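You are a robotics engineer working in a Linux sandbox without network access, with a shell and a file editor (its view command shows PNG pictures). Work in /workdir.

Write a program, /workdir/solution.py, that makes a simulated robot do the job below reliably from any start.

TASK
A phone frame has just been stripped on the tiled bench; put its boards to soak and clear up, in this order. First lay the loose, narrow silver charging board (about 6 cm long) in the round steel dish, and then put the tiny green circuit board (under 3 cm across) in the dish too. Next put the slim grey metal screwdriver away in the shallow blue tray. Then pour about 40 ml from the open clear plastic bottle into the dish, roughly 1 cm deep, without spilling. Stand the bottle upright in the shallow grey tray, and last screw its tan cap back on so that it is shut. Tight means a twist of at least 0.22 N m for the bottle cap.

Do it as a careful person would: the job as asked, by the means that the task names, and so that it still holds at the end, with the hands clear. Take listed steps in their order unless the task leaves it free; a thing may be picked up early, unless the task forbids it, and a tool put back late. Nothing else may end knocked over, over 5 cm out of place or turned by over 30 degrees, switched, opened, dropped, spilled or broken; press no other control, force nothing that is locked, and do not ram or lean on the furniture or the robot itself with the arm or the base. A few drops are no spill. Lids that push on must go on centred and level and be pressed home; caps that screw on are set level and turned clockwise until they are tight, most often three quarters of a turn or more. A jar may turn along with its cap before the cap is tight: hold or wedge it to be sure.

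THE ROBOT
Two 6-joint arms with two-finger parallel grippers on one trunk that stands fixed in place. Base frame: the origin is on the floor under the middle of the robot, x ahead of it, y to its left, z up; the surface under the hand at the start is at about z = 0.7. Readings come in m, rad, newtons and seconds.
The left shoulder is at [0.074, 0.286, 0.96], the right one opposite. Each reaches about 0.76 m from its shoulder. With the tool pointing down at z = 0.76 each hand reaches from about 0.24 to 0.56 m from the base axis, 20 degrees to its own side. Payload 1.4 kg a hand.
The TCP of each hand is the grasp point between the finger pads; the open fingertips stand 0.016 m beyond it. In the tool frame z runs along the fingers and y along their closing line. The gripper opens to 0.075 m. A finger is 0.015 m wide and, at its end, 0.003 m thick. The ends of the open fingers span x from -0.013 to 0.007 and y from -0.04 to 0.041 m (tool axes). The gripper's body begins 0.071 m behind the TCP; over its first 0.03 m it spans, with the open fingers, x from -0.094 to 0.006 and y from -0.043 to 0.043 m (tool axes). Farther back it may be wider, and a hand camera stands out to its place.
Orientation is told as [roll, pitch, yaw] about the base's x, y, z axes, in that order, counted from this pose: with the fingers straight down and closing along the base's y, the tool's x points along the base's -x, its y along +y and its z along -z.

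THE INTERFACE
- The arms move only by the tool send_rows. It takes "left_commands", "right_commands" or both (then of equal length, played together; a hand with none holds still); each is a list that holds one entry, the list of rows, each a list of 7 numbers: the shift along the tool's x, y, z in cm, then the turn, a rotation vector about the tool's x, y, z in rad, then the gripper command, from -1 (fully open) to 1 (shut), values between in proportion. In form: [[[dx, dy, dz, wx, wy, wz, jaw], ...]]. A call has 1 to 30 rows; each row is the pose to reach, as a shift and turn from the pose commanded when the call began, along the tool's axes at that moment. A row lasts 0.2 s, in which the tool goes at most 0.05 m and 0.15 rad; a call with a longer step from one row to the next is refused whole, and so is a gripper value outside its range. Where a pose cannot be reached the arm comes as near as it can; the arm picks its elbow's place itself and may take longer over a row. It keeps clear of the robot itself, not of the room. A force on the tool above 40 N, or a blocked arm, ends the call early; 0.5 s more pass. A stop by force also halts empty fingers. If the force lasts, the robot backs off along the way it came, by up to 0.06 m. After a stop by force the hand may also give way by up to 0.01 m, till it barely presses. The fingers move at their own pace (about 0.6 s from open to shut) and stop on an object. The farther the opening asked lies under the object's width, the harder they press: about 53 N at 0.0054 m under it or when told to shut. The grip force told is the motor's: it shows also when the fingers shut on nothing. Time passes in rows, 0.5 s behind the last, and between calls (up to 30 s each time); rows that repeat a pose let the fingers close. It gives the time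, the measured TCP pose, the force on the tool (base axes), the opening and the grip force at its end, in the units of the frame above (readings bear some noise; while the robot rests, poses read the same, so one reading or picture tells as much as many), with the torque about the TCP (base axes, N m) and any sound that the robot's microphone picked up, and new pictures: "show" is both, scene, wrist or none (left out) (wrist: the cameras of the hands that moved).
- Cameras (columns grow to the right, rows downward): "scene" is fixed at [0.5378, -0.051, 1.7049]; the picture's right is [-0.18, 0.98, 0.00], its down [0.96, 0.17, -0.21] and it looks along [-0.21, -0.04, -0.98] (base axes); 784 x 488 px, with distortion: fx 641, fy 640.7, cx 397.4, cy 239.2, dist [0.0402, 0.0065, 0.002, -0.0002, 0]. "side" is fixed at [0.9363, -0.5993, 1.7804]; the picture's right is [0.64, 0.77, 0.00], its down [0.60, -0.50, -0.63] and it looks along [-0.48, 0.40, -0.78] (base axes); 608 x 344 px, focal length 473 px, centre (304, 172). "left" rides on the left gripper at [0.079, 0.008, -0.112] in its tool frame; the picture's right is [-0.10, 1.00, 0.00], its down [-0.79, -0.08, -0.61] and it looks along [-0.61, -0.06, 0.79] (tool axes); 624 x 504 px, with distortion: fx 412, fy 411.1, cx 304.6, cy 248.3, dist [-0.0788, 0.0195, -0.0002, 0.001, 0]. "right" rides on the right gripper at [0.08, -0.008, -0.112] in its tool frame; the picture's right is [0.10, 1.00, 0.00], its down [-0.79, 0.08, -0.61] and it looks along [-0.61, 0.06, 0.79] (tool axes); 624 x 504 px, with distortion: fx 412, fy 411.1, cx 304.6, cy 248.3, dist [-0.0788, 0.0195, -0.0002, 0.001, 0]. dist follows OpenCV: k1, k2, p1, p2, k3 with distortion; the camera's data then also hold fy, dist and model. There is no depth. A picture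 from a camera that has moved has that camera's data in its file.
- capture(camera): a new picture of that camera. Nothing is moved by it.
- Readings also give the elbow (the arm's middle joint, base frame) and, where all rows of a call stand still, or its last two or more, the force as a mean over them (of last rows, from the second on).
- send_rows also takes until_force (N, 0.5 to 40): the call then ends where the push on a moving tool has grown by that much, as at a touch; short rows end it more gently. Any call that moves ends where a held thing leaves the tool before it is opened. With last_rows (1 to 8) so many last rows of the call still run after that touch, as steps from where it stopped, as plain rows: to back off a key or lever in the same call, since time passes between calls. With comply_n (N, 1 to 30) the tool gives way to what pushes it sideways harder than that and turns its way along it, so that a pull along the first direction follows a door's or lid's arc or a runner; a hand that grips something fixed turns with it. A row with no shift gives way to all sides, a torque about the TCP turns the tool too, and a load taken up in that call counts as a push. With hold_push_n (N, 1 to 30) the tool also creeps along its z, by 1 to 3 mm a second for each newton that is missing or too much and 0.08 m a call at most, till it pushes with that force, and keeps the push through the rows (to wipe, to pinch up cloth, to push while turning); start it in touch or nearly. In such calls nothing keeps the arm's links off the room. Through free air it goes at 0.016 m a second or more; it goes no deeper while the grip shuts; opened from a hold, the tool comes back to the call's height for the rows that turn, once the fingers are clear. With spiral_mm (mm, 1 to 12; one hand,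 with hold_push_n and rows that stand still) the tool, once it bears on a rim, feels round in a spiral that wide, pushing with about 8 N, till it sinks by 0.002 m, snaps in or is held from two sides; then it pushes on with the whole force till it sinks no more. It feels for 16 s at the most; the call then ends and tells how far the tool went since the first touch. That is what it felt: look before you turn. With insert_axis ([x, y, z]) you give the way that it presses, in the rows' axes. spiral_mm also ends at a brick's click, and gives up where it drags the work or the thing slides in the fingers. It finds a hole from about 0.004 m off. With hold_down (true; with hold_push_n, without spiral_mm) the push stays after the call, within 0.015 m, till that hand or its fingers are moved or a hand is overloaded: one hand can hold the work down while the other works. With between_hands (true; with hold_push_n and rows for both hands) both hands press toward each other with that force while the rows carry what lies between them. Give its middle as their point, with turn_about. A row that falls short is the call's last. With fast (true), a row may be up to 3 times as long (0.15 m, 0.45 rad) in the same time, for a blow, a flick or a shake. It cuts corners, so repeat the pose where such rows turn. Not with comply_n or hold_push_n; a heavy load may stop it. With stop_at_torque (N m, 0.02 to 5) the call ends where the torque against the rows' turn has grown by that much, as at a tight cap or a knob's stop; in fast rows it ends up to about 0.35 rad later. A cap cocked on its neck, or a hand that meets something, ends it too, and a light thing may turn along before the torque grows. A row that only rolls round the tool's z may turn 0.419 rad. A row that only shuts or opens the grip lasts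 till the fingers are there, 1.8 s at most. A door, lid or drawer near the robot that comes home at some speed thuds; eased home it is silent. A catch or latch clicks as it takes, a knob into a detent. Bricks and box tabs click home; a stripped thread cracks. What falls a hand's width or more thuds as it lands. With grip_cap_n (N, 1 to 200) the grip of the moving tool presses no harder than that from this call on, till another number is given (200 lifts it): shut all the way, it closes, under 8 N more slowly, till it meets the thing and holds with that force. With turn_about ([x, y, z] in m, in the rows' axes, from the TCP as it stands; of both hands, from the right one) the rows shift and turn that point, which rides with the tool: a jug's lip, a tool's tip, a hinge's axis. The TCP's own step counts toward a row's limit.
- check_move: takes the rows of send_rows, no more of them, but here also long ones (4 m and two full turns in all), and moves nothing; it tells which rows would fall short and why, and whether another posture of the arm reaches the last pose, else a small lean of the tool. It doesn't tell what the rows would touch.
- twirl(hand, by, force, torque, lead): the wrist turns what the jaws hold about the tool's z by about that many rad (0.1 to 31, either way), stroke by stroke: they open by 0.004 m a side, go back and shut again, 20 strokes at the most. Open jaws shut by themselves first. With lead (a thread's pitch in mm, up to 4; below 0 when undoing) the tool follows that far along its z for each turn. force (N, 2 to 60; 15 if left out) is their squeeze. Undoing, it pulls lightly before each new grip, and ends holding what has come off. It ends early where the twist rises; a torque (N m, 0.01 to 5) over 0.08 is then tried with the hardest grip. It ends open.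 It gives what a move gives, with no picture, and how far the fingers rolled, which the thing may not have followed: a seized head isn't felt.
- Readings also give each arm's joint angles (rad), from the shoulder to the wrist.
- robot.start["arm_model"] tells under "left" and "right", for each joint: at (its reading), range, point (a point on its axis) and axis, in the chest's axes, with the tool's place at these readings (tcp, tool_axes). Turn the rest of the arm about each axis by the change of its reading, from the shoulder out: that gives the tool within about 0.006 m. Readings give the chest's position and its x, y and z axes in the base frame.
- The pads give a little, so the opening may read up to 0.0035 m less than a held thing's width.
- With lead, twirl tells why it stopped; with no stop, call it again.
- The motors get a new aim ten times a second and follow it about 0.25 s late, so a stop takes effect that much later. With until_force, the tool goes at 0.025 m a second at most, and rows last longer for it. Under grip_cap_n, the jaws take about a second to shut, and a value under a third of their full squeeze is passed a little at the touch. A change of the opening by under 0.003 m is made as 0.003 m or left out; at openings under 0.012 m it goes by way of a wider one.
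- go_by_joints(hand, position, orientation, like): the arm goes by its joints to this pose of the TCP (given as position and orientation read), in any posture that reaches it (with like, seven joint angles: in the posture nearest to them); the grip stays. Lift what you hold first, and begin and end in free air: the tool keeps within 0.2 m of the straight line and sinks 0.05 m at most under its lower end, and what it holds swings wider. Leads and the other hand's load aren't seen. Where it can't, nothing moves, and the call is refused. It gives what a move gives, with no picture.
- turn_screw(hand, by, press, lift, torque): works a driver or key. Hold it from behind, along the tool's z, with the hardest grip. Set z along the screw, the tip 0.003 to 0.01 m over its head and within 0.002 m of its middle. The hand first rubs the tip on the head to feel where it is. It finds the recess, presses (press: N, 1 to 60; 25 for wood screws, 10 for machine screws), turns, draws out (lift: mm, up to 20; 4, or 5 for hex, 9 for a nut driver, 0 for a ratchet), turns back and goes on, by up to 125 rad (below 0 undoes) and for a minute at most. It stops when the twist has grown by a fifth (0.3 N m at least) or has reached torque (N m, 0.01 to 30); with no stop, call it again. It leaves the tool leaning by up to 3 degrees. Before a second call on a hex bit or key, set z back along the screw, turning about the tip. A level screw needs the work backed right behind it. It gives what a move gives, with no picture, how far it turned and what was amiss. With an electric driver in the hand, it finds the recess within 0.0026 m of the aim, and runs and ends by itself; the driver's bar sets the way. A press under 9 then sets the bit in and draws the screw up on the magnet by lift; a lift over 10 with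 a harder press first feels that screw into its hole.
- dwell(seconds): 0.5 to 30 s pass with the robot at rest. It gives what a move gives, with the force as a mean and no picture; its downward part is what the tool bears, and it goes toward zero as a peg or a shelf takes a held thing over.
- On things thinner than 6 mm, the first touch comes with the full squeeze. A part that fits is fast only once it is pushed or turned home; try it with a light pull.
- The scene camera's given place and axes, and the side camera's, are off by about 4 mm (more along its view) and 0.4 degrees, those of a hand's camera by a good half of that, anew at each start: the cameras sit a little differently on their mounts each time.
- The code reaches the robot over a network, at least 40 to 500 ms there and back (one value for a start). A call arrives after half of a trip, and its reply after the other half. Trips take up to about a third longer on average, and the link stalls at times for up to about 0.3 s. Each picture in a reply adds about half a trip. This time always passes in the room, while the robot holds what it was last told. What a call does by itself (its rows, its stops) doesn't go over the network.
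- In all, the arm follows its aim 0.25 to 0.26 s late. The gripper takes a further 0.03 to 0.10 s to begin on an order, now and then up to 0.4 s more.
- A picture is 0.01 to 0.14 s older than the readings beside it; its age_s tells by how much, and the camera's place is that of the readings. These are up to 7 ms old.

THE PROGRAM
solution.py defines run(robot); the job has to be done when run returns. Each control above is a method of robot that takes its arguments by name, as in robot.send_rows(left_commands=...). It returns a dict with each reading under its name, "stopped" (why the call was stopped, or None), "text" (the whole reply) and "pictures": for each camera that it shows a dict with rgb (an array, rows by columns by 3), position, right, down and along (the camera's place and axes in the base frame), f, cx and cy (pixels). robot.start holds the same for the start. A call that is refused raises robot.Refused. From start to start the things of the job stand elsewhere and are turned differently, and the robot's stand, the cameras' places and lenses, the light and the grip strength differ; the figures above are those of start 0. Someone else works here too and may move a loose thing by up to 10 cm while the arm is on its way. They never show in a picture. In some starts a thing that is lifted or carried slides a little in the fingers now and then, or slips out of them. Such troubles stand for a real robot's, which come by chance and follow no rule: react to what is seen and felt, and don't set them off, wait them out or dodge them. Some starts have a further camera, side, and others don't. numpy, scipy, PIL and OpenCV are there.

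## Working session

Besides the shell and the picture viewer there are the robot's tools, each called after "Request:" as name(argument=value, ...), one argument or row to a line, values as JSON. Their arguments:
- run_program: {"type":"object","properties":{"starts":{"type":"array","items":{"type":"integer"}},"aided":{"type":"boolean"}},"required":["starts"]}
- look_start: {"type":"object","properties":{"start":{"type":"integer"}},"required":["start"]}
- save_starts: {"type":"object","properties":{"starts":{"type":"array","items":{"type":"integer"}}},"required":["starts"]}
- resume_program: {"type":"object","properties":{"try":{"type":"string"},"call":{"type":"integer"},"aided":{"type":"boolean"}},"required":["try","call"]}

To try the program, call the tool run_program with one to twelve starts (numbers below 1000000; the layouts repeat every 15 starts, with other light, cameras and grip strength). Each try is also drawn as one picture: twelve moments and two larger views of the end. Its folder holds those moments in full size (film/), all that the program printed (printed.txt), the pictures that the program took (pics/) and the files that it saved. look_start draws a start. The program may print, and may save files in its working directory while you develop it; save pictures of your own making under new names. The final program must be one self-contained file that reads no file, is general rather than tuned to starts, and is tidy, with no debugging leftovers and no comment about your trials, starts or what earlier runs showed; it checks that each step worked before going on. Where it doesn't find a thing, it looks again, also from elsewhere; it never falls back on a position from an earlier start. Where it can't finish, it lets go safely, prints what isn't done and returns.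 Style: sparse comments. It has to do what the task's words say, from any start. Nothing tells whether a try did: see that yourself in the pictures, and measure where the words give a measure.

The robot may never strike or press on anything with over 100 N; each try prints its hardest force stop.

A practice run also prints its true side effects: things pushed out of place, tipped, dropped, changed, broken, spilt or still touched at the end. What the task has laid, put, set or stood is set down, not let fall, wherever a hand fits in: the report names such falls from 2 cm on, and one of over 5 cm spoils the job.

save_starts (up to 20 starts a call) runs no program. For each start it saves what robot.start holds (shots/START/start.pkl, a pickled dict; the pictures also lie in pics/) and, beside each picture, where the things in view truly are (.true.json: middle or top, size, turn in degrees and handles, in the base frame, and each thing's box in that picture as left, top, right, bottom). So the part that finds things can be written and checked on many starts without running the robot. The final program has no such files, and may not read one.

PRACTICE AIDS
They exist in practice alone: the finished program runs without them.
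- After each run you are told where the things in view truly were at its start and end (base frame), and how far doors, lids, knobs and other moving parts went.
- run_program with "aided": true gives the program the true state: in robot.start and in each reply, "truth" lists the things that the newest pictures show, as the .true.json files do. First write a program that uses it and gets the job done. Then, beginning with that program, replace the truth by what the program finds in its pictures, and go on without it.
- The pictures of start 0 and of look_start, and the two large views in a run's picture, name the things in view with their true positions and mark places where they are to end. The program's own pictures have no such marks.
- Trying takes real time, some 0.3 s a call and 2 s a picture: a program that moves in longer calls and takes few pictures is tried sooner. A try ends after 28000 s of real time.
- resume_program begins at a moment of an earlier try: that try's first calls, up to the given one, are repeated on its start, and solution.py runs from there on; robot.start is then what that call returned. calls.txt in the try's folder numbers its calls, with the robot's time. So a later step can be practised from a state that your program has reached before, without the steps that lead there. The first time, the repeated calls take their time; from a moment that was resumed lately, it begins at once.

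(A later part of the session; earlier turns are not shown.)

```bash
cd /workdir/dev; ls; cat p_kin.py p_arm.py
```

```text
A.txt
B.txt
base.py
cal.pkl
calib.pkl
ds.py
e1.py
e10.py
e11.py
e12.py
e13.py
e14.py
e15.py
e16.py
e17.py
e2.py
e3.py
e4.py
e5.py
e6.py
e7.py
e8.py
e9.py
kin.py
lay.py
lib.py
mk.sh
mont.py
old
p_arm.py
p_eyes.py
p_job.py
p_kin.py
p_plan.py
p_pour.py
p_view.py
p_world.py
pr.sh
t1.py
t10.py
t11.py
t12.py
t13.py
t14.py
t15.py
t16.py
t17.py
t18.py
t19.py
t2.py
t3.py
t4.py
t5.py
t6.py
t7.py
t8.py
t9.py
train.py
trainA.pkl
trainB.pkl
views0.pkl
views0f.pkl
vw.py
wlooks.py
x1.py
x2.py
x3.py
x4.py
x5.py
x6.py
x7.py
x8.py
x9.py
xarm.py
xcom.py
xlib.py
xlog.py
xrun.py
y1.py
y2.py
y3.py
y4.py
"""Put two phone boards to soak, clear the screwdriver away, pour, and cap the bottle."""
import collections
import contextlib
import functools
import itertools

import cv2
import numpy as np
from scipy.ndimage import map_coordinates
from scipy.spatial import KDTree
from scipy.spatial.transform import Rotation

HANDS = ("left", "right")
JOINTS = [0, 1, 3, 4, 5, 6]
BENCH = 0.70
UP = np.array([0.0, 0.0, 1.0])
DOWN_POSE = np.diag([-1.0, 1.0, -1.0])
FULL_OPENING = 0.075
rad, norm = np.radians, np.linalg.norm


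class Trouble(Exception):
    pass


class Stopped(Trouble):
    pass


def turn(v):
    v = np.asarray(v, float)
    return Rotation.from_rotvec(v.reshape(-1, 3)).as_matrix().reshape(v.shape[:-1] + (3, 3))


def turn_about(axis, angle):
    return turn(np.multiply.outer(np.asarray(angle, float), axis))


def rotvec(R):
    return Rotation.from_matrix(R.reshape(-1, 3, 3)).as_rotvec().reshape(R.shape[:-1])


def flip(R):
    return np.swapaxes(R, -1, -2)


def grid(*axes):
    return [values.ravel() for values in np.meshgrid(*axes, indexing="ij")]


def heading(angle):
    return np.stack([np.cos(angle), np.sin(angle), 0 * angle], -1)


def wrap(angle):
    return (angle + np.pi) % (2 * np.pi) - np.pi


def nearest_rotation(M):
    u, _, v = np.linalg.svd(M)
    return u @ v


def bearing(v):
    return np.arctan2(v[..., 1], v[..., 0])


def cheapest(cost, failure):
    if not np.isfinite(np.min(cost)):
        raise Trouble(failure)
    return np.argmin(cost)


def tool_axes(yaw, lean=0.0):
    """Fingers down, closing across the heading yaw, tips leaning toward that heading."""
    return turn_about(UP, yaw) @ turn_about([0, -1.0, 0], lean) @ DOWN_POSE


class Chain:
    """Forward and closed-form inverse kinematics of one arm."""

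    def __init__(self, start, hand):
        model = start["arm_model"][hand]
        C, origin = np.array(start["chest axes"]).T, np.array(start["chest position"])
        self.zero = np.array(model["at"])[JOINTS]
        self.limits = np.array(model["range"])[JOINTS]
        self.axes = np.array(model["axis"])[JOINTS] @ C.T
        self.axes /= norm(self.axes, axis=1)[:, None]
        self.points = np.array(model["point"])[JOINTS] @ C.T + origin
        self.tcp = C @ model["tcp"] + origin
        self.frame = nearest_rotation(C @ np.array(model["tool_axes"]).T)
        self.level = np.array([0, 0, np.pi / 2, 0, np.pi / 2, 0])
        p, R, A, P = self.forward(self.level)
        self.base, self.level_frame = P[0] * [1, 1, 0], R
        self.signs = np.sign([A[0, 2], 1, 1, 1, A[4, 2], A[5, 0]])
        wrist = np.array([P[4, 0], P[5, 1], P[5, 2]])
        self.wrist = R.T @ (wrist - p)
        self.shoulder = complex(P[1, 0] - P[0, 0], P[1, 2])
        self.upper, self.fore = (complex(*(P[i + 1] - P[i])[::2]) for i in (1, 2))
        self.link = wrist[0] - P[3, 0]

    def forward(self, q):
        """Tool place and axes, joint axes and points on them, for any stack of joint angles."""
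        turns = np.moveaxis(turn(self.axes * (q - self.zero)[..., None]), -3, 0)
        R, t, A, P = np.eye(3) + 0 * turns[0], 0, [], []
        for axis, point, r in zip(self.axes, self.points, turns):
            A.append(R @ axis)
            P.append(R @ point + t)
            R = R @ r
            t = P[-1] - R @ point
        return R @ self.tcp + t, R @ self.frame, np.stack(A, -2), np.stack(P, -2)

    def slack(self, q):
        return np.minimum(q - self.limits[:, 0], self.limits[:, 1] - q).min(-1)

    def inverse(self, p, R):
        """Joints for any stack of poses, and how far they stay from their limits (rad)."""
        w = p + R @ self.wrist - self.base
        swing = bearing(w)
        M = turn_about(UP, -swing) @ R @ self.level_frame.T
        pitch = np.arctan2(-M[..., 2, 0], M[..., 0, 0])
        side = np.arcsin(np.clip(M[..., 1, 0], -1, 1))
        roll = np.arctan2(-M[..., 1, 2], M[..., 1, 1])
        d = np.hypot(w[..., 0], w[..., 1]) + 1j * w[..., 2] - self.link * np.exp(-1j * pitch) - self.shoulder
        a, b = abs(self.upper), abs(self.fore)
        cos = (abs(d) ** 2 - a * a - b * b) / (2 * a * b)
        bend = np.arccos(np.clip(cos, -1, 1))
        q2 = wrap(np.angle(self.upper) - np.angle(d) + np.angle(a + b * np.exp(-1j * bend)))
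        q3 = bend + np.angle(self.fore) - np.angle(self.upper)
        q = np.stack([swing, q2, q3, wrap(pitch - q2 - q3), side, roll], -1) * self.signs + self.level
        return q, np.minimum(self.slack(q), np.where(cos < 1, bend - 0.3, 0.7 - cos))


class Arm(Chain):
    """An arm whose true joints differ from their readings, and whose joints stick."""

    WEIGHTS = np.triu(np.ones((6, 5)), -1) * [1.5, 1.0, 0.45, 0.4, 0.7] * 9.8
    STIFFNESS = np.array([80.0, 80, 80, 10, 10, 10])
    PLAY = rad(0.18)
    # Joint offsets, sag under load, twist of the camera's mount, shift of the base.
    USUAL_FAULTS = np.r_[np.zeros(6), rad([0, 0, 0.1, 0.65, 0.65, 0]), np.zeros(6)]
    FAULT_SPREAD = np.r_[rad([0.5, 0.8, 1, 3, 1.5, 2.5, 0.01, 0.04, 0.1, 0.3, 0.4, 0.2, 0.3, 0.3, 0.3]), [0.006] * 3]

    def __init__(self, robot, hand):
        super().__init__(robot.start, hand)
        self.robot, self.hand, self.faults = robot, hand, self.USUAL_FAULTS.copy()
        self.offset, self.sag, self.twist, self.stray = np.split(self.faults, [6, 12, 15])
        self.push, self.play, self.jaw, self.q, self.hold = 0.0, 0.0, -1.0, None, None
        self.read(robot.start)
        self.aim = self.q.copy()
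        (p, R, A, P), picture = self.forward(self.q), robot.start["pictures"][hand]
        self.home = np.cross(A, p - P).T
        self.eye = R.T @ (picture["position"] - p)
        self.lens = nearest_rotation(R.T @ np.column_stack([picture["right"], picture["down"], picture["along"]]))

    def read(self, state):
        self.state = state
        R = Rotation.from_euler("xyz", self.value("orientation")).as_matrix() @ DOWN_POSE
        q, fine = self.value("joint angles")[JOINTS], self.inverse(self.value("position"), R)[0]
        q = (q + fine) / 2 if abs(fine - q).max() < 0.006 else q
        if self.q is not None:
            self.play = float(np.clip(self.play + (q[0] - self.q[0]) / self.PLAY, -1, 1))
        self.q = q

    def value(self, name):
        return np.array(self.state[f"{self.hand}_{name}"])

    @property
    def width(self):
        return float(self.value("grip_width"))

    @property
    def holds(self):
        return bool(self.hold) and self.width > 0.004 and self.value("grasp_force") > 3

    def is_near(self, p, R):
        here, frame = self.pose()
        return norm(here - p) < 0.012 and norm(rotvec(frame @ R.T)) < 0.25

    def load(self, q):
        """Rough gravity torque on each joint."""
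        p, R, A, P = self.forward(q)
        hand = (p + R @ [-0.03, 0, -0.09])[..., None, :]
        centres = np.concatenate([(P[..., 1:4, :] + P[..., 2:5, :]) / 2, P[..., 5:, :], hand], -2)
        return (A * np.cross(UP, self.WEIGHTS @ centres - self.WEIGHTS.sum(1)[:, None] * P)).sum(-1)

    def error(self, q, play=0.0):
        return self.offset + self.sag * self.load(q) - np.eye(6)[0] * self.PLAY * play

    @property
    def shift(self):
        """Readings are nearly right about position at the first pose, whatever the offsets."""
        return self.stray - self.home @ self.offset

    def pose(self, q=None):
        p, R = self.forward(self.q + self.error(self.q, self.play) if q is None else q + self.error(q))[:2]
        return p + self.shift, R

    def reach(self, p, R):
        """The readings at which the tool truly has these poses, and the room left to the limits."""
        true, margin = self.inverse(p - self.shift, R)
        q = true - self.error(true - self.offset)
        return q, np.minimum(margin, self.slack(q))

    def solve(self, p, R):
        q, margin = self.reach(p, R)
        if margin < -0.03:
            raise Trouble(f"the {self.hand} arm cannot reach {np.round(p, 3)}")
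        q[0] += self.PLAY * np.clip(self.play + (q[0] + self.PLAY * self.play - self.q[0]) / self.PLAY * 3, -1, 1)
        return np.clip(q, self.limits[:, 0] + 0.015, self.limits[:, 1] - 0.015)

    def friction(self, q):
        return rad([0.2, 0.14, 0.2, 0.28, 0.24, 0.26] + abs(self.load(q)) * [0, 0.055, 0.03, 0.03, 0, 0])

    def spring(self, q, push):
        """How far past q the soft joints are commanded to press down with this force."""
        p, _, A, P = self.forward(q)
        return np.cross(A, p - P) @ UP * -push / self.STIFFNESS

    def send(self, rows, **options):
        try:
            self.read(self.robot.send_rows(**{self.hand + "_commands": [rows]}, **options))
        except self.robot.Refused as refusal:
            raise Stopped(f"a move of the {self.hand} arm was refused: {refusal}") from None
        stop = self.state["stopped"] or "out of reach" in self.state["text"] and "out of reach"
        if stop:
            self.aim, self.push = self.q.copy(), 0.0
            raise Stopped(f"the {self.hand} arm was stopped: {stop}")

    def follow(self, path, push=0.0, **options):
        """Run through joint positions, commanding each joint ahead by its friction."""
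        touch = push or self.push
        pushes = np.minimum(np.arange(1, len(path) + 1) / min(len(path), 4), 1) * (push - self.push) + self.push
        for first in range(0, len(path), 28):
            begin, last, rows, band = self.q, self.q.copy(), [], self.friction(self.q)
            lead = np.clip(self.aim - self.q - self.spring(self.q, self.push), -band, band)
            p0, R0 = self.forward(self.aim)[:2]
            for q, force in zip(path[first:first + 28], pushes[first:]):
                moves = abs(q - last) > rad(0.06)
                lead = np.where(moves, np.sign(q - last) * self.friction(q), lead)
                last = np.where(moves, q, last)
                aim = np.clip(q + lead + self.spring(q, force), self.limits[:, 0] + 0.005, self.limits[:, 1] - 0.005)
                p, R = self.forward(aim)[:2]
                rows.append([*map(float, R0.T @ (p - p0) * 100), *map(float, rotvec(R0.T @ R)), self.jaw])
            self.send(rows + rows[-1:], **options)
            self.push, band, travel = force, self.friction(self.q), self.q - begin
            slid = (abs(travel) > rad(0.25)) & (travel * lead > 0)
            self.aim = aim if touch or self.hold else self.q + np.where(slid, lead, np.clip(aim - self.q, -band, band))

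    def glide(self, corners, pace=1.0):
        """Go by joints through the corners, starting and ending gently."""
        fine = np.vstack([np.linspace(a, b, 20) for a, b in zip([self.q, *corners], corners)])
        p, R = self.forward(fine)[:2]
        steps = np.maximum(norm(np.diff(p, axis=0), axis=1) / 0.035, norm(rotvec(R[1:] @ flip(R[:-1])), axis=1) / 0.115)
        way = np.r_[0, np.cumsum(steps + 1e-9)] / pace
        speeds = np.minimum(np.arange(1, way[-1] + 4), np.arange(1, way[-1] + 4)[::-1]).clip(0, 3)
        self.follow(np.column_stack([np.interp(speeds.cumsum() / speeds.sum() * way[-1], way, joint) for joint in fine.T]))

    def line(self, p, R, step=0.02, swing=0.1, about=np.zeros(3), **options):
        p0, R0 = self.pose()
        w, a, b = rotvec(R @ R0.T), p0 + R0 @ about, p + R @ about
        n = int(max(norm(p - p0) / step, norm(w) / swing)) + 1
        frames = [(f, turn(w * f) @ R0) for f in np.arange(1, n + 1) / n]
        self.follow([self.solve(a + (b - a) * f - M @ about, M) for f, M in frames], **options)

    def settle(self, p, R, tolerance=0.001, tries=4):
        for _ in range(tries):
            here, frame = self.pose()
            if norm(here - p) < tolerance and norm(rotvec(frame @ R.T)) < tolerance * 8:
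                break
            self.line(p, R)

    def land(self, p, R, push):
        """Come down till the fingertips touch, and only then press, since pressing in the air drifts sideways."""
        self.line(p + UP * 0.007, R, step=0.012)
        self.settle(p + UP * 0.007, R, 0.0015, 3)
        self.line(p - UP * 0.002, R, step=0.002)
        self.follow([self.solve(p - UP * 0.002, R)] * 4, push=push)

    def grip(self, width, rows=3, **options):
        self.jaw = float(np.clip(1 - 2 * width / FULL_OPENING, -1, 1))
        self.send([[0, 0, 0, 0, 0, 0, self.jaw]] * rows, **options)
```

```bash
cd /workdir/dev; cut -c1-220 p_view.py; cat p_world.py
```

```text
def rounded(length, width, radius):
    arcs = np.linspace(0, np.pi / 2, 9) + np.arange(4)[:, None] * np.pi / 2
    corners = np.array([[1, 1], [-1, 1], [-1, -1], [1, -1]]) * [length / 2 - radius, width / 2 - radius]
    return (corners[:, None] + radius * heading(arcs)[..., :2]).reshape(-1, 2)


def disc(radius):
    return rounded(2 * radius, 2 * radius, radius)


def along(line, count):
    """Evenly spaced points of a polyline, and its directions there."""
    way = np.r_[0, np.cumsum(norm(np.diff(line, axis=0), axis=1) + 1e-9)]
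    at = (np.arange(count) + 0.5) / count * way[-1]
    before, points, after = (np.column_stack([np.interp(at + d, way, c) for c in line.T]) for d in (-3e-4, 0, 3e-4))
    return points, (after - before) / norm(after - before, axis=1)[:, None]


class Shape:
    """An outline, the height at which it shows, and the turn after which it looks the same."""

    def __init__(self, outline, height, period, taper=None, tall=0.0, wall=0.0):
        self.outline, self.height, self.period = np.array(outline, float), height, rad(period)
        self.taper, self.wall, self.top = taper, wall, max(height, tall)
        self.levels = np.array([0.1, 0.4, 0.7]) * tall if tall else [height]
        self.radius = norm(self.outline, axis=1).max()
        self.step = 0.003 if self.radius > 0.06 else 0.002 if tall else 0.0015
        self.half = int((self.radius + 0.016) / self.step)
        closed = np.c_[self.outline, np.zeros(len(self.outline))][np.r_[:len(self.outline), 0]]
        self.points, self.tangents = along(closed, int(np.clip(self.radius * 1600, 48, 100)))
        self.normals = np.cross(self.tangents, UP)

    @functools.cache
    def stamps(self, yaw):
        """Kernels that average over the outline's directions, its inside and its surroundings."""
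        M, size = turn_about(UP, yaw)[:2].T, (2 * self.half + 1,) * 2
        rim, body = np.zeros(size, complex), np.zeros(size, np.uint8)
        cells = np.int32(np.round(self.points @ M / self.step + self.half))
        np.add.at(rim, tuple(cells.T), (self.normals @ M @ [1, 1j]) ** 2 / len(cells))
        cv2.fillPoly(body, [np.int32((self.outline @ M[:2] / self.step + self.half)[:, ::-1] * 16)], 1, shift=4)
        depth = (cv2.distanceTransform(body, cv2.DIST_L2, 5) - cv2.distanceTransform(1 - body, cv2.DIST_L2, 5)) * self.step
        inside, around = depth > min(0.004, depth.max() / 3), (depth < -0.005) & (depth > -0.014)
        return [np.float32(kernel) for kernel in (rim.real, rim.imag, inside / inside.sum(), around / around.sum())]


CHIP = [(12.6, -12.3), (14.2, 5.9), (10.8, 11.5), (-8.2, 12.3), (-13.4, 4.3), (-14.2, -1.3), (-8.4, -1.5), (-7.4, -7.7), (0.6, -11.3)]
DRIVER = [(-49.5, -4.2), (17, -4.2), (21.5, -2.8), (30.5, -2.2), (30.5, -0.8), (49.5, -0.8)]
BOTTLE = np.array([(35.5, 0, 8), (35.5, 0, 104), (33.5, 0, 110), (27, 0, 120), (12.3, 0, 133), (12.3, 0, 156)]) / 1000
SHAPES = {
    "blue tray": Shape(rounded(0.1889, 0.1291, 0.012), 0.0234, 180, taper=0.0043, wall=0.007),
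    "grey tray": Shape(rounded(0.1883, 0.1285, 0.012), 0.0234, 180, taper=0.0043, wall=0.007),
    "phone": Shape(rounded(0.1494, 0.0717, 0.0096), 0.0044, 180, taper=0),
    "dish": Shape(disc(0.0433), 0.0318, 0, wall=0.007),
    "can": Shape(disc(0.027), 0.02, 0, tall=0.14),
    "bottle": Shape(disc(0.0355), 0.02, 0, tall=0.156),
    "chip": Shape(np.array(CHIP) / 1000, 0.001, 360),
    "cap": Shape(disc(0.016), 0.022, 0),
    "charger": Shape(rounded(0.062, 0.016, 0.003), 0.002, 180),
    "screwdriver": Shape(np.array(DRIVER + [(x, -y) for x, y in DRIVER[::-1]]) / 1000, 0.004, 360),
}
#LOOKS
LOOKS = {
    "blue tray": (-2.6, dict(edge=1.5), dict(blue=4.5),
                  dict(blue=-1)),
    "grey tray": (-3.7, dict(edge=2.5, hard=2.6), dict(grey=3.9, dark=2.3, busy=-2.4),
                  dict(grey=-3.4)),
    "phone": (-3.6, dict(hard=4.7), dict(tan=-1.8, sharp=2.5),
              dict(grey=-5.5, tan=1.5, bright=-5.8)),
    "dish": (-4.2, dict(edge=1.7, hard=6.1), dict(tan=-3.3, dark=4.7, sharp=0.2),
             dict()),
    "can": (-7.0, dict(edge=3.9, hard=2.8), dict(grey=1.6, tan=1.4, red=2.8, sharp=4.2),
            dict(green=-2.3, busy=1.3, sharp=1.9)),
    "bottle": (-1.8, dict(edge=3.1, hard=3), dict(tan=-2.9, dark=-2.8, busy=3),
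               dict(grey=-3.5, dark=-3.5, sharp=-1.2)),
    "cap": (-3.7, dict(edge=5.1, hard=3.4), dict(busy=-2.9),
            dict()),
    "chip": (-4.3, dict(edge=2, hard=2), dict(grey=1.3, tan=-2.3, green=4, sharp=1.3),
             dict()),
    "charger": (-3.9, dict(hard=2.5), dict(grey=1.8, tan=-3.1, dark=-5.7, busy=4.5),
                dict(grey=-9.7, dark=-4.8)),
    "screwdriver": (-3.9, dict(hard=5.7), dict(grey=0.9, tan=-1.8),
                    dict(grey=-7.4, tan=-3.8, dark=-10.7, busy=5.8)),
}
#END


def ramp(value, low, high):
    return np.clip((value - low) / (high - low), 0, 1)


class View:
    """A picture as log brightness, blueness and greenness, with the pose of its camera."""

    MIX = np.array([[0.33, 0.34, 0.33], [-1, 0, 1], [-0.5, 1, -0.5]], np.float32)

    def __init__(self, picture):
        light = np.log(cv2.GaussianBlur(picture["rgb"].astype(np.float32), (0, 0), 0.7) + 10)
        self.image = light @ self.MIX.T
        self.free = np.ones(light.shape[:2], np.uint8)
        self.focus = np.array([picture["f"], picture.get("fy", picture["f"])])
        self.centre = np.array([picture["cx"], picture["cy"]])
        self.dist = np.array(picture.get("dist", np.zeros(5)))
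        self.t = np.array(picture["position"], float)
        self.R = nearest_rotation(np.column_stack([picture["right"], picture["down"], picture["along"]]))
        self.given, self.arm, self.matches = (self.t, self.R), None, []
        self.noise, self.spread = np.zeros(6), np.repeat([0.005, rad(0.45)], 3)
        cv2.rectangle(self.free, (0, 0), self.free.shape[::-1], 0, 7)
        self.place()

    def tint(self):
        """The bench's blueness and greenness in this picture."""
        pixels = self.project(np.moveaxis(np.mgrid[0.25:0.7:0.005, -0.45:0.45:0.005, BENCH:BENCH + 0.1], 0, -1)[:, :, 0])
        colours = self.sample(pixels)[self.shows(pixels)]
        colours = colours[colours[:, 1] <= np.percentile(colours[:, 1], 60)] if len(colours) else np.zeros((1, 3))
        return np.median(colours, 0) * np.float32([0, 1, 1])

    def place(self):
        self.t, self.R = self.given[0] + self.noise[:3], turn(self.noise[3:]) @ self.given[1]

    def project(self, points):
        c = (points - self.t) @ self.R
        x, y = np.moveaxis(np.clip(c[..., :2] / np.maximum(c[..., 2:], 1e-3), -1.3, 1.3), -1, 0)
        k1, k2, p1, p2, k3 = self.dist
        r = x * x + y * y
        scale = 1 + r * (k1 + r * (k2 + r * k3))
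        bent = [x * scale + 2 * p1 * x * y + p2 * (r + 2 * x * x), y * scale + 2 * p2 * x * y + p1 * (r + 2 * y * y)]
        return np.stack(bent, -1) * self.focus + self.centre

    def shows(self, pixels):
        return map_coordinates(self.free, [pixels[..., 1], pixels[..., 0]], order=0) > 0

    def sample(self, pixels, image=None):
        u = pixels.astype(np.float32)
        image = self.image if image is None else image
        return cv2.remap(image, u[..., 0], u[..., 1], cv2.INTER_LINEAR, borderMode=cv2.BORDER_REPLICATE)

    def cover(self, mask, points, margin, value=0):
        hull = cv2.convexHull(np.int32(np.round(self.project(points))))
        cv2.fillConvexPoly(mask, hull, value)
        return cv2.polylines(mask, [hull], True, 0, 2 * margin + 1)

    def slopes(self, points, shift):
        return (self.project(points + shift * 1e-4) - self.project(points)) / 1e-4

    def match(self, points, tangents, reach, polarity=None):
        """Which of the points have an edge within reach pixels, that edge's pixel, and its normal."""
        pixels, way = self.project(points), self.slopes(points, tangents)
        way /= norm(way, axis=1)[:, None] + 1e-9
        normals, steps = way[:, ::-1] * [1, -1], np.arange(-reach - 0.75, reach + 0.8, 0.25)
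        lines = pixels[:, None] + steps[:, None] * normals[:, None]
        profile = sum(self.sample(lines + side * way[:, None]) for side in (-1.5, 0, 1.5)) / 3
        change = profile[:, 6:] - profile[:, :-6]
        strength = norm(change, axis=2) if polarity is None else change @ polarity
        peak = np.pad((strength[:, 1:-1] >= strength[:, 2:]) & (strength[:, 1:-1] >= strength[:, :-2]), [(0, 0), (1, 1)])
        strength = strength * peak
        best = (strength * np.exp(-0.5 * (steps[3:-3] / reach) ** 2)).argmax(1)
        rows = np.arange(len(points))
        good = (strength[rows, best] > 0.03) & self.shows(pixels) & self.shows(lines[rows, best + 3])
        return good, lines[rows, best + 3][good], normals[good]

    def misfit(self, points, pixels, normals):
        """Distances to matched edges in pixels, and their change for a shift of the points."""
        gain = np.stack([(self.slopes(points, axis) * normals).sum(1) for axis in np.eye(3)], 1)
        return ((self.project(points) - pixels) * normals).sum(1), gain

    def without(self, things):
        """The usable pixels, less these things; a tray's floor stays."""
        free = self.free.copy()
        for thing in things:
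            shape = thing.shape
            rims = [thing.carry(shape.points + UP * z) for z in (0, shape.top)]
            if ((np.vstack(rims) - self.t) @ self.R[:, 2]).min() < 0.01:
                continue
            clear = np.ones_like(free)
            self.cover(clear, np.vstack(rims), 3)
            if "tray" in thing.name:
                inner = [thing.carry(shape.points - shape.normals * 0.008 + UP * z) for z in (0, shape.top)]
                clear |= np.bitwise_and(*[self.cover(np.zeros_like(free), rim, 1, 1) for rim in inner])
            free &= clear
        return free

    def cues(self, low, high, z, step, free):
        """Cue maps of the level plane at height z, rows along x and columns along y."""
        x, y = np.meshgrid(*(np.arange(a, b, step) for a, b in zip(low, high)), indexing="ij")
        pixels = self.project(np.dstack([x, y, np.full(x.shape, z)]))
        seen = self.sample(pixels, free) > 0
        if seen.sum() < 200:
            return None
        zoom = np.median(norm(np.diff(pixels, axis=1), axis=2)[seen[:, 1:]])
        plan = self.sample(pixels, cv2.GaussianBlur(self.image, (0, 0), max(zoom * 0.4, 0.1)))
        light, blue, green = np.moveaxis(plan - self.tint, 2, 0)
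        slope = (cv2.Sobel(plan, -1, 0, 1) + 1j * cv2.Sobel(plan, -1, 1, 0)) / 8
        edge = slope[..., 0] ** 2 + 0.5 * slope[..., 1] ** 2 + slope[..., 2] ** 2
        grain = 9 * np.median(abs(edge[seen]))
        faint, sharp = (edge / (abs(edge) + max(min(grain, 0.03 ** 2), least ** 2)) for least in (0.014, 0.05))
        level = np.uint8(np.clip(np.where(seen, light, np.median(light[seen])) * 45, 0, 255))
        light = light - cv2.medianBlur(level, int(0.025 / step) * 2 + 1) / 45
        maps = dict(blue=ramp(blue, 0.6, 1.0), grey=ramp(blue, 0.05, 0.2) - ramp(blue, 0.6, 1.0), tan=ramp(-blue, 0, 0.12),
                    green=ramp(green, 0.03, 0.14) * ramp(-blue, -0.6, -0.4), red=ramp(-green, 0.2, 0.4),
                    dark=ramp(-light, 0.08, 0.5), bright=ramp(light, 0.05, 0.3), busy=abs(faint), sharp=abs(sharp),
                    hidden=0 * light, edge=faint, hard=sharp)
        return {name: np.where(seen, m, name == "hidden") for name, m in maps.items()}, np.dstack([x, y])

    def scores(self, name, low, high, free):
        """For each place in the box, how well the thing fits there, and its pose."""
        shape, (bias, rim, inside, around) = SHAPES[name], LOOKS[name]
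        pad, layers = shape.half * shape.step, 0
        for z in shape.levels:
            found = self.cues(np.subtract(low, pad), np.add(high, pad), BENCH + z, shape.step, free)
            if found is None:
                return np.array([-9.0]), np.zeros((1, 3))
            maps, places = found
            edge, *areas = (sum(weight * maps[cue] for cue, weight in cues.items()) + 0 * maps["busy"] for cues in (rim, inside, around))
            layers += np.float32([edge.real, edge.imag, *areas]) / len(shape.levels)
        best, yaws = np.full(places.shape[:2], -99.0), np.zeros(places.shape[:2])
        for yaw in np.linspace(0, shape.period, int(shape.period * shape.radius / shape.step / 2.6) + 1, endpoint=False):
            score = sum(cv2.filter2D(layer, -1, kernel) for layer, kernel in zip(layers, shape.stamps(yaw)))
            yaws[score > best], best = yaw, np.maximum(score, best)
        core = np.s_[shape.half:-shape.half, shape.half:-shape.half]
        return best[core].ravel() + bias, np.dstack([places, yaws])[core].reshape(-1, 3)


FINGER_EDGE = np.array([[-32.5, -0.5, -25], [-5.9, -0.5, 12.5], [6.5, -0.5, 12.5], [6.5, 2, 12.5], [6.5, 6.6, -13.6], [6.5, 19.9, -45]]) / 1000
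FINGER_BULK = np.vstack([FINGER_EDGE, [[-0.056, 0, -0.058], [0.0065, 0.024, -0.058]]])


def finger(points, side, width):
    return (points + [0, width / 2, 0]) * [1, side, 1]


class HandView(View):
    """A picture from a hand's camera, placed by the arm's calibration."""

    def __init__(self, picture, arm):
        self.q, self.play, self.width = arm.q, arm.play, arm.width
        super().__init__(picture)
        self.arm, self.spread = arm, np.repeat([0.0004, rad(0.06)], 3)
        self.place()
        for side in (-1, 1):
            self.cover(self.free, self.tcp + finger(FINGER_BULK, side, self.width) @ self.axes.T, 6)
        self.free[int(0.73 * len(self.free)):] = 0

    def place(self):
        arm = self.arm
        if arm:
            p, R, A, P = arm.forward(self.q + arm.error(self.q, self.play))
            holder = R @ turn(arm.twist)
            eye, self.axes = holder @ arm.eye, turn(self.noise[3:]) @ holder
            self.t, self.R = p + eye + arm.shift + self.noise[:3], self.axes @ arm.lens
            self.tcp = self.t - self.axes @ arm.eye
            joints, zero = np.vstack([np.cross(A, p + eye - P).T, A.T]), np.zeros((3, 6))
            self.moves = np.hstack([joints - np.vstack([arm.home, zero]), joints * arm.load(self.q),
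                                    np.vstack([np.cross(R.T, eye).T, R]), np.eye(6, 3)])


def prism(points, half, corner=0.0, wall=0.0):
    """Signed distance to a centred upright box with rounded corners, hollow if it has a wall."""
    corner = min(corner, *half[:2])
    x, y, z = np.moveaxis(abs(points) - half + [corner, corner, 0], -1, 0)
    side = np.hypot(np.maximum(x, 0), np.maximum(y, 0)) + np.minimum(np.maximum(x, y), 0) - corner
    side = abs(side + wall / 2) - wall / 2 if wall else side
    return np.hypot(np.maximum(side, 0), np.maximum(z, 0)) + np.minimum(np.maximum(side, z), 0)


def flanks(profile, eye):
    """The outline of an upright body of revolution as seen from eye, and its tangents."""
    (r, _, z), (dr, _, dz) = (part.T for part in along(profile, 70))
    cos = (r - (z - eye[2]) * dr / dz) / np.hypot(*eye[:2])
    out, shown = heading(bearing(eye) + np.outer([-1, 1], np.arccos(cos.clip(-1, 1)))), abs(cos) < 0.8
    return [(out * a[:, None] + UP * b[:, None])[:, shown].reshape(-1, 3) for a, b in ((r, z), (dr, dz))]


class Thing:
    def __init__(self, name, pose, floor=BENCH):
        self.name, self.shape, self.pose, self.floor = name, SHAPES[name], np.array(pose, float), floor

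    @property
    def foot(self):
        return np.r_[self.pose[:2], self.floor]

    def distance(self, points):
        shape = self.shape
        local = (points - self.foot) @ turn_about(UP, self.pose[2])
        return prism(local, [*shape.outline.max(0), shape.top], 0.01 if shape.period else shape.radius, shape.wall)

    def carry(self, points):
        return points @ turn_about(UP, self.pose[2]).T + self.foot

    def edge(self, eye):
        """The outline seen from eye, in the thing's own frame, and its tangents in the room."""
        shape, M = self.shape, turn_about(UP, self.pose[2])
        if self.name == "bottle":
            points, tangents = flanks(BOTTLE, eye - self.foot)
            return points @ M, tangents
        points = shape.points + UP * shape.height
        if shape.taper is not None:
            wall = shape.normals - UP * shape.taper / shape.height
            faces = (((eye - self.foot) @ M - points) * wall).sum(1) > 0
            points = points - np.outer(faces, UP * shape.height) - faces[:, None] * shape.normals * shape.taper
        return points, shape.tangents @ M.T


def match_things(view, things, reach):
    view.matches = []
    for thing in things:
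        points, tangents = thing.edge(view.t)
        good, pixels, normals = view.match(thing.carry(points), tangents, reach)
        if good.sum() >= 12:
            view.matches.append((thing, points[good], pixels, normals))


def agreement(view):
    """How many matched edge points of the view the model explains, and their share."""
    misses = [view.misfit(thing.carry(points), *seen)[0] for thing, points, *seen in view.matches]
    close = abs(np.concatenate(misses + [[9]])) < 1
    return close.sum(), close.mean()


def fit_mount(arm, views):
    """Move the hand's camera till the fingers lie where its pictures show them."""
    view = views[0]
    own, view.image, view.free = (view.image, view.free), np.mean([v.image for v in views], 0), np.ones_like(view.free)
    edges = [along(finger(FINGER_EDGE, side, view.width)[::side], 50) for side in (-1, 1)]
    points, tangents = (np.vstack(part) @ view.axes.T for part in zip(*edges))
    for reach in (16, 12, 8, 5, 3, 3):
        good, pixels, normals = view.match(view.tcp + points, tangents, reach, np.array([1.0, 0, 0]))
        miss, gain = view.misfit(view.tcp + points[good], pixels, normals)
        weight = 1 / np.hypot(miss, reach / 4)
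        arm.eye = arm.eye + np.linalg.lstsq(gain * weight[:, None], miss * weight, rcond=None)[0] @ view.axes
        view.place()
    view.image, view.free = own


def aim_roughly(view, things, span):
    """Turn the view's camera, by up to span, so that the things' outlines fall on edges."""
    edges = [thing.edge(view.t) for thing in things]
    points = np.vstack([thing.carry(edge[0]) for thing, edge in zip(things, edges)])
    way = view.slopes(points, np.vstack([edge[1] for edge in edges])) @ [1, 1j]
    slope = cv2.Sobel(view.image, -1, 1, 0) + 1j * cv2.Sobel(view.image, -1, 0, 1)
    edge = (slope ** 2).sum(2)
    edge = edge / (abs(edge) + max(25 * np.median(abs(edge)), 0.03)) * view.free
    edge = cv2.GaussianBlur(np.float32(np.dstack([edge.real, edge.imag])), (0, 0), 2.5)
    edge[[0, -1]], edge[:, [0, -1]] = 0, 0
    facing, best = -np.conj(way / (abs(way) + 1e-9)) ** 2, (-np.inf, None)
    tilts = np.array(list(itertools.product(np.arange(-span, span, rad(0.35)), repeat=2)))
    for roll in np.arange(-span, span + 1e-3, rad(1)):
        rolled = view.t + (points - view.t) @ turn(view.R[:, 2] * roll)
        flow = [view.slopes(rolled, np.cross(rolled - view.t, axis)) for axis in view.R.T[:2]]
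        found = view.sample(view.project(rolled) + np.tensordot(tilts, flow, 1), edge)
        fit = found[..., 0] @ facing.real - found[..., 1] @ facing.imag
        best = max(best, (fit.max(), tuple(view.R @ [*tilts[fit.argmax()], roll])))
    view.noise[3:] += best[1]
    view.place()


def adjust(views, things, arms=(), scale=0.5, rounds=3):
    """Fit the things' poses, the arms' faults and each view's own error to the matched edges."""
    blocks = [(thing, thing.pose, thing.pose.copy(), np.array([0.02, 0.02, 0.3])) for thing in things]
    blocks += [(arm, arm.faults, arm.USUAL_FAULTS, arm.FAULT_SPREAD) for arm in arms] + [(view, view.noise, 0, view.spread) for view in views]
    ends = np.cumsum([len(block[1]) for block in blocks])
    columns = {id(block[0]): np.arange(end - len(block[1]), end) for block, end in zip(blocks, ends)}
    for _ in range(rounds):
        pull = np.concatenate([spread ** -2.0 for *_, spread in blocks])
        for view in views:
            pull[columns[id(view)]] /= 1 + np.mean((view.noise / view.spread) ** 2) / 4
        H, g = np.diag(pull), pull * np.concatenate([value - mean for _, value, mean, _ in blocks])
        for view in views:
            for thing, points, pixels, normals in view.matches:
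                points = thing.carry(points)
                miss, gain = view.misfit(points, pixels, normals)
                camera = -np.hstack([gain, np.cross(points - view.t, gain)])
                parts = [(view, camera), (thing, np.c_[gain[:, :2], np.cross(points - thing.foot, gain)[:, 2]])]
                parts += [(view.arm, camera @ view.moves)] if view.arm else []
                at, J = (np.hstack(part) for part in zip(*[(columns[id(owner)], J) for owner, J in parts if id(owner) in columns]))
                weight = 0.25 / (scale ** 2 + miss ** 2)
                H[np.ix_(at, at)] += J.T @ (J * weight[:, None])
                g[at] += J.T @ (weight * miss)
        step = np.linalg.solve(H, -g)
        for owner, value, *_ in blocks:
            value += step[columns[id(owner)]]
        for view in views:
            view.place()
    return H
```

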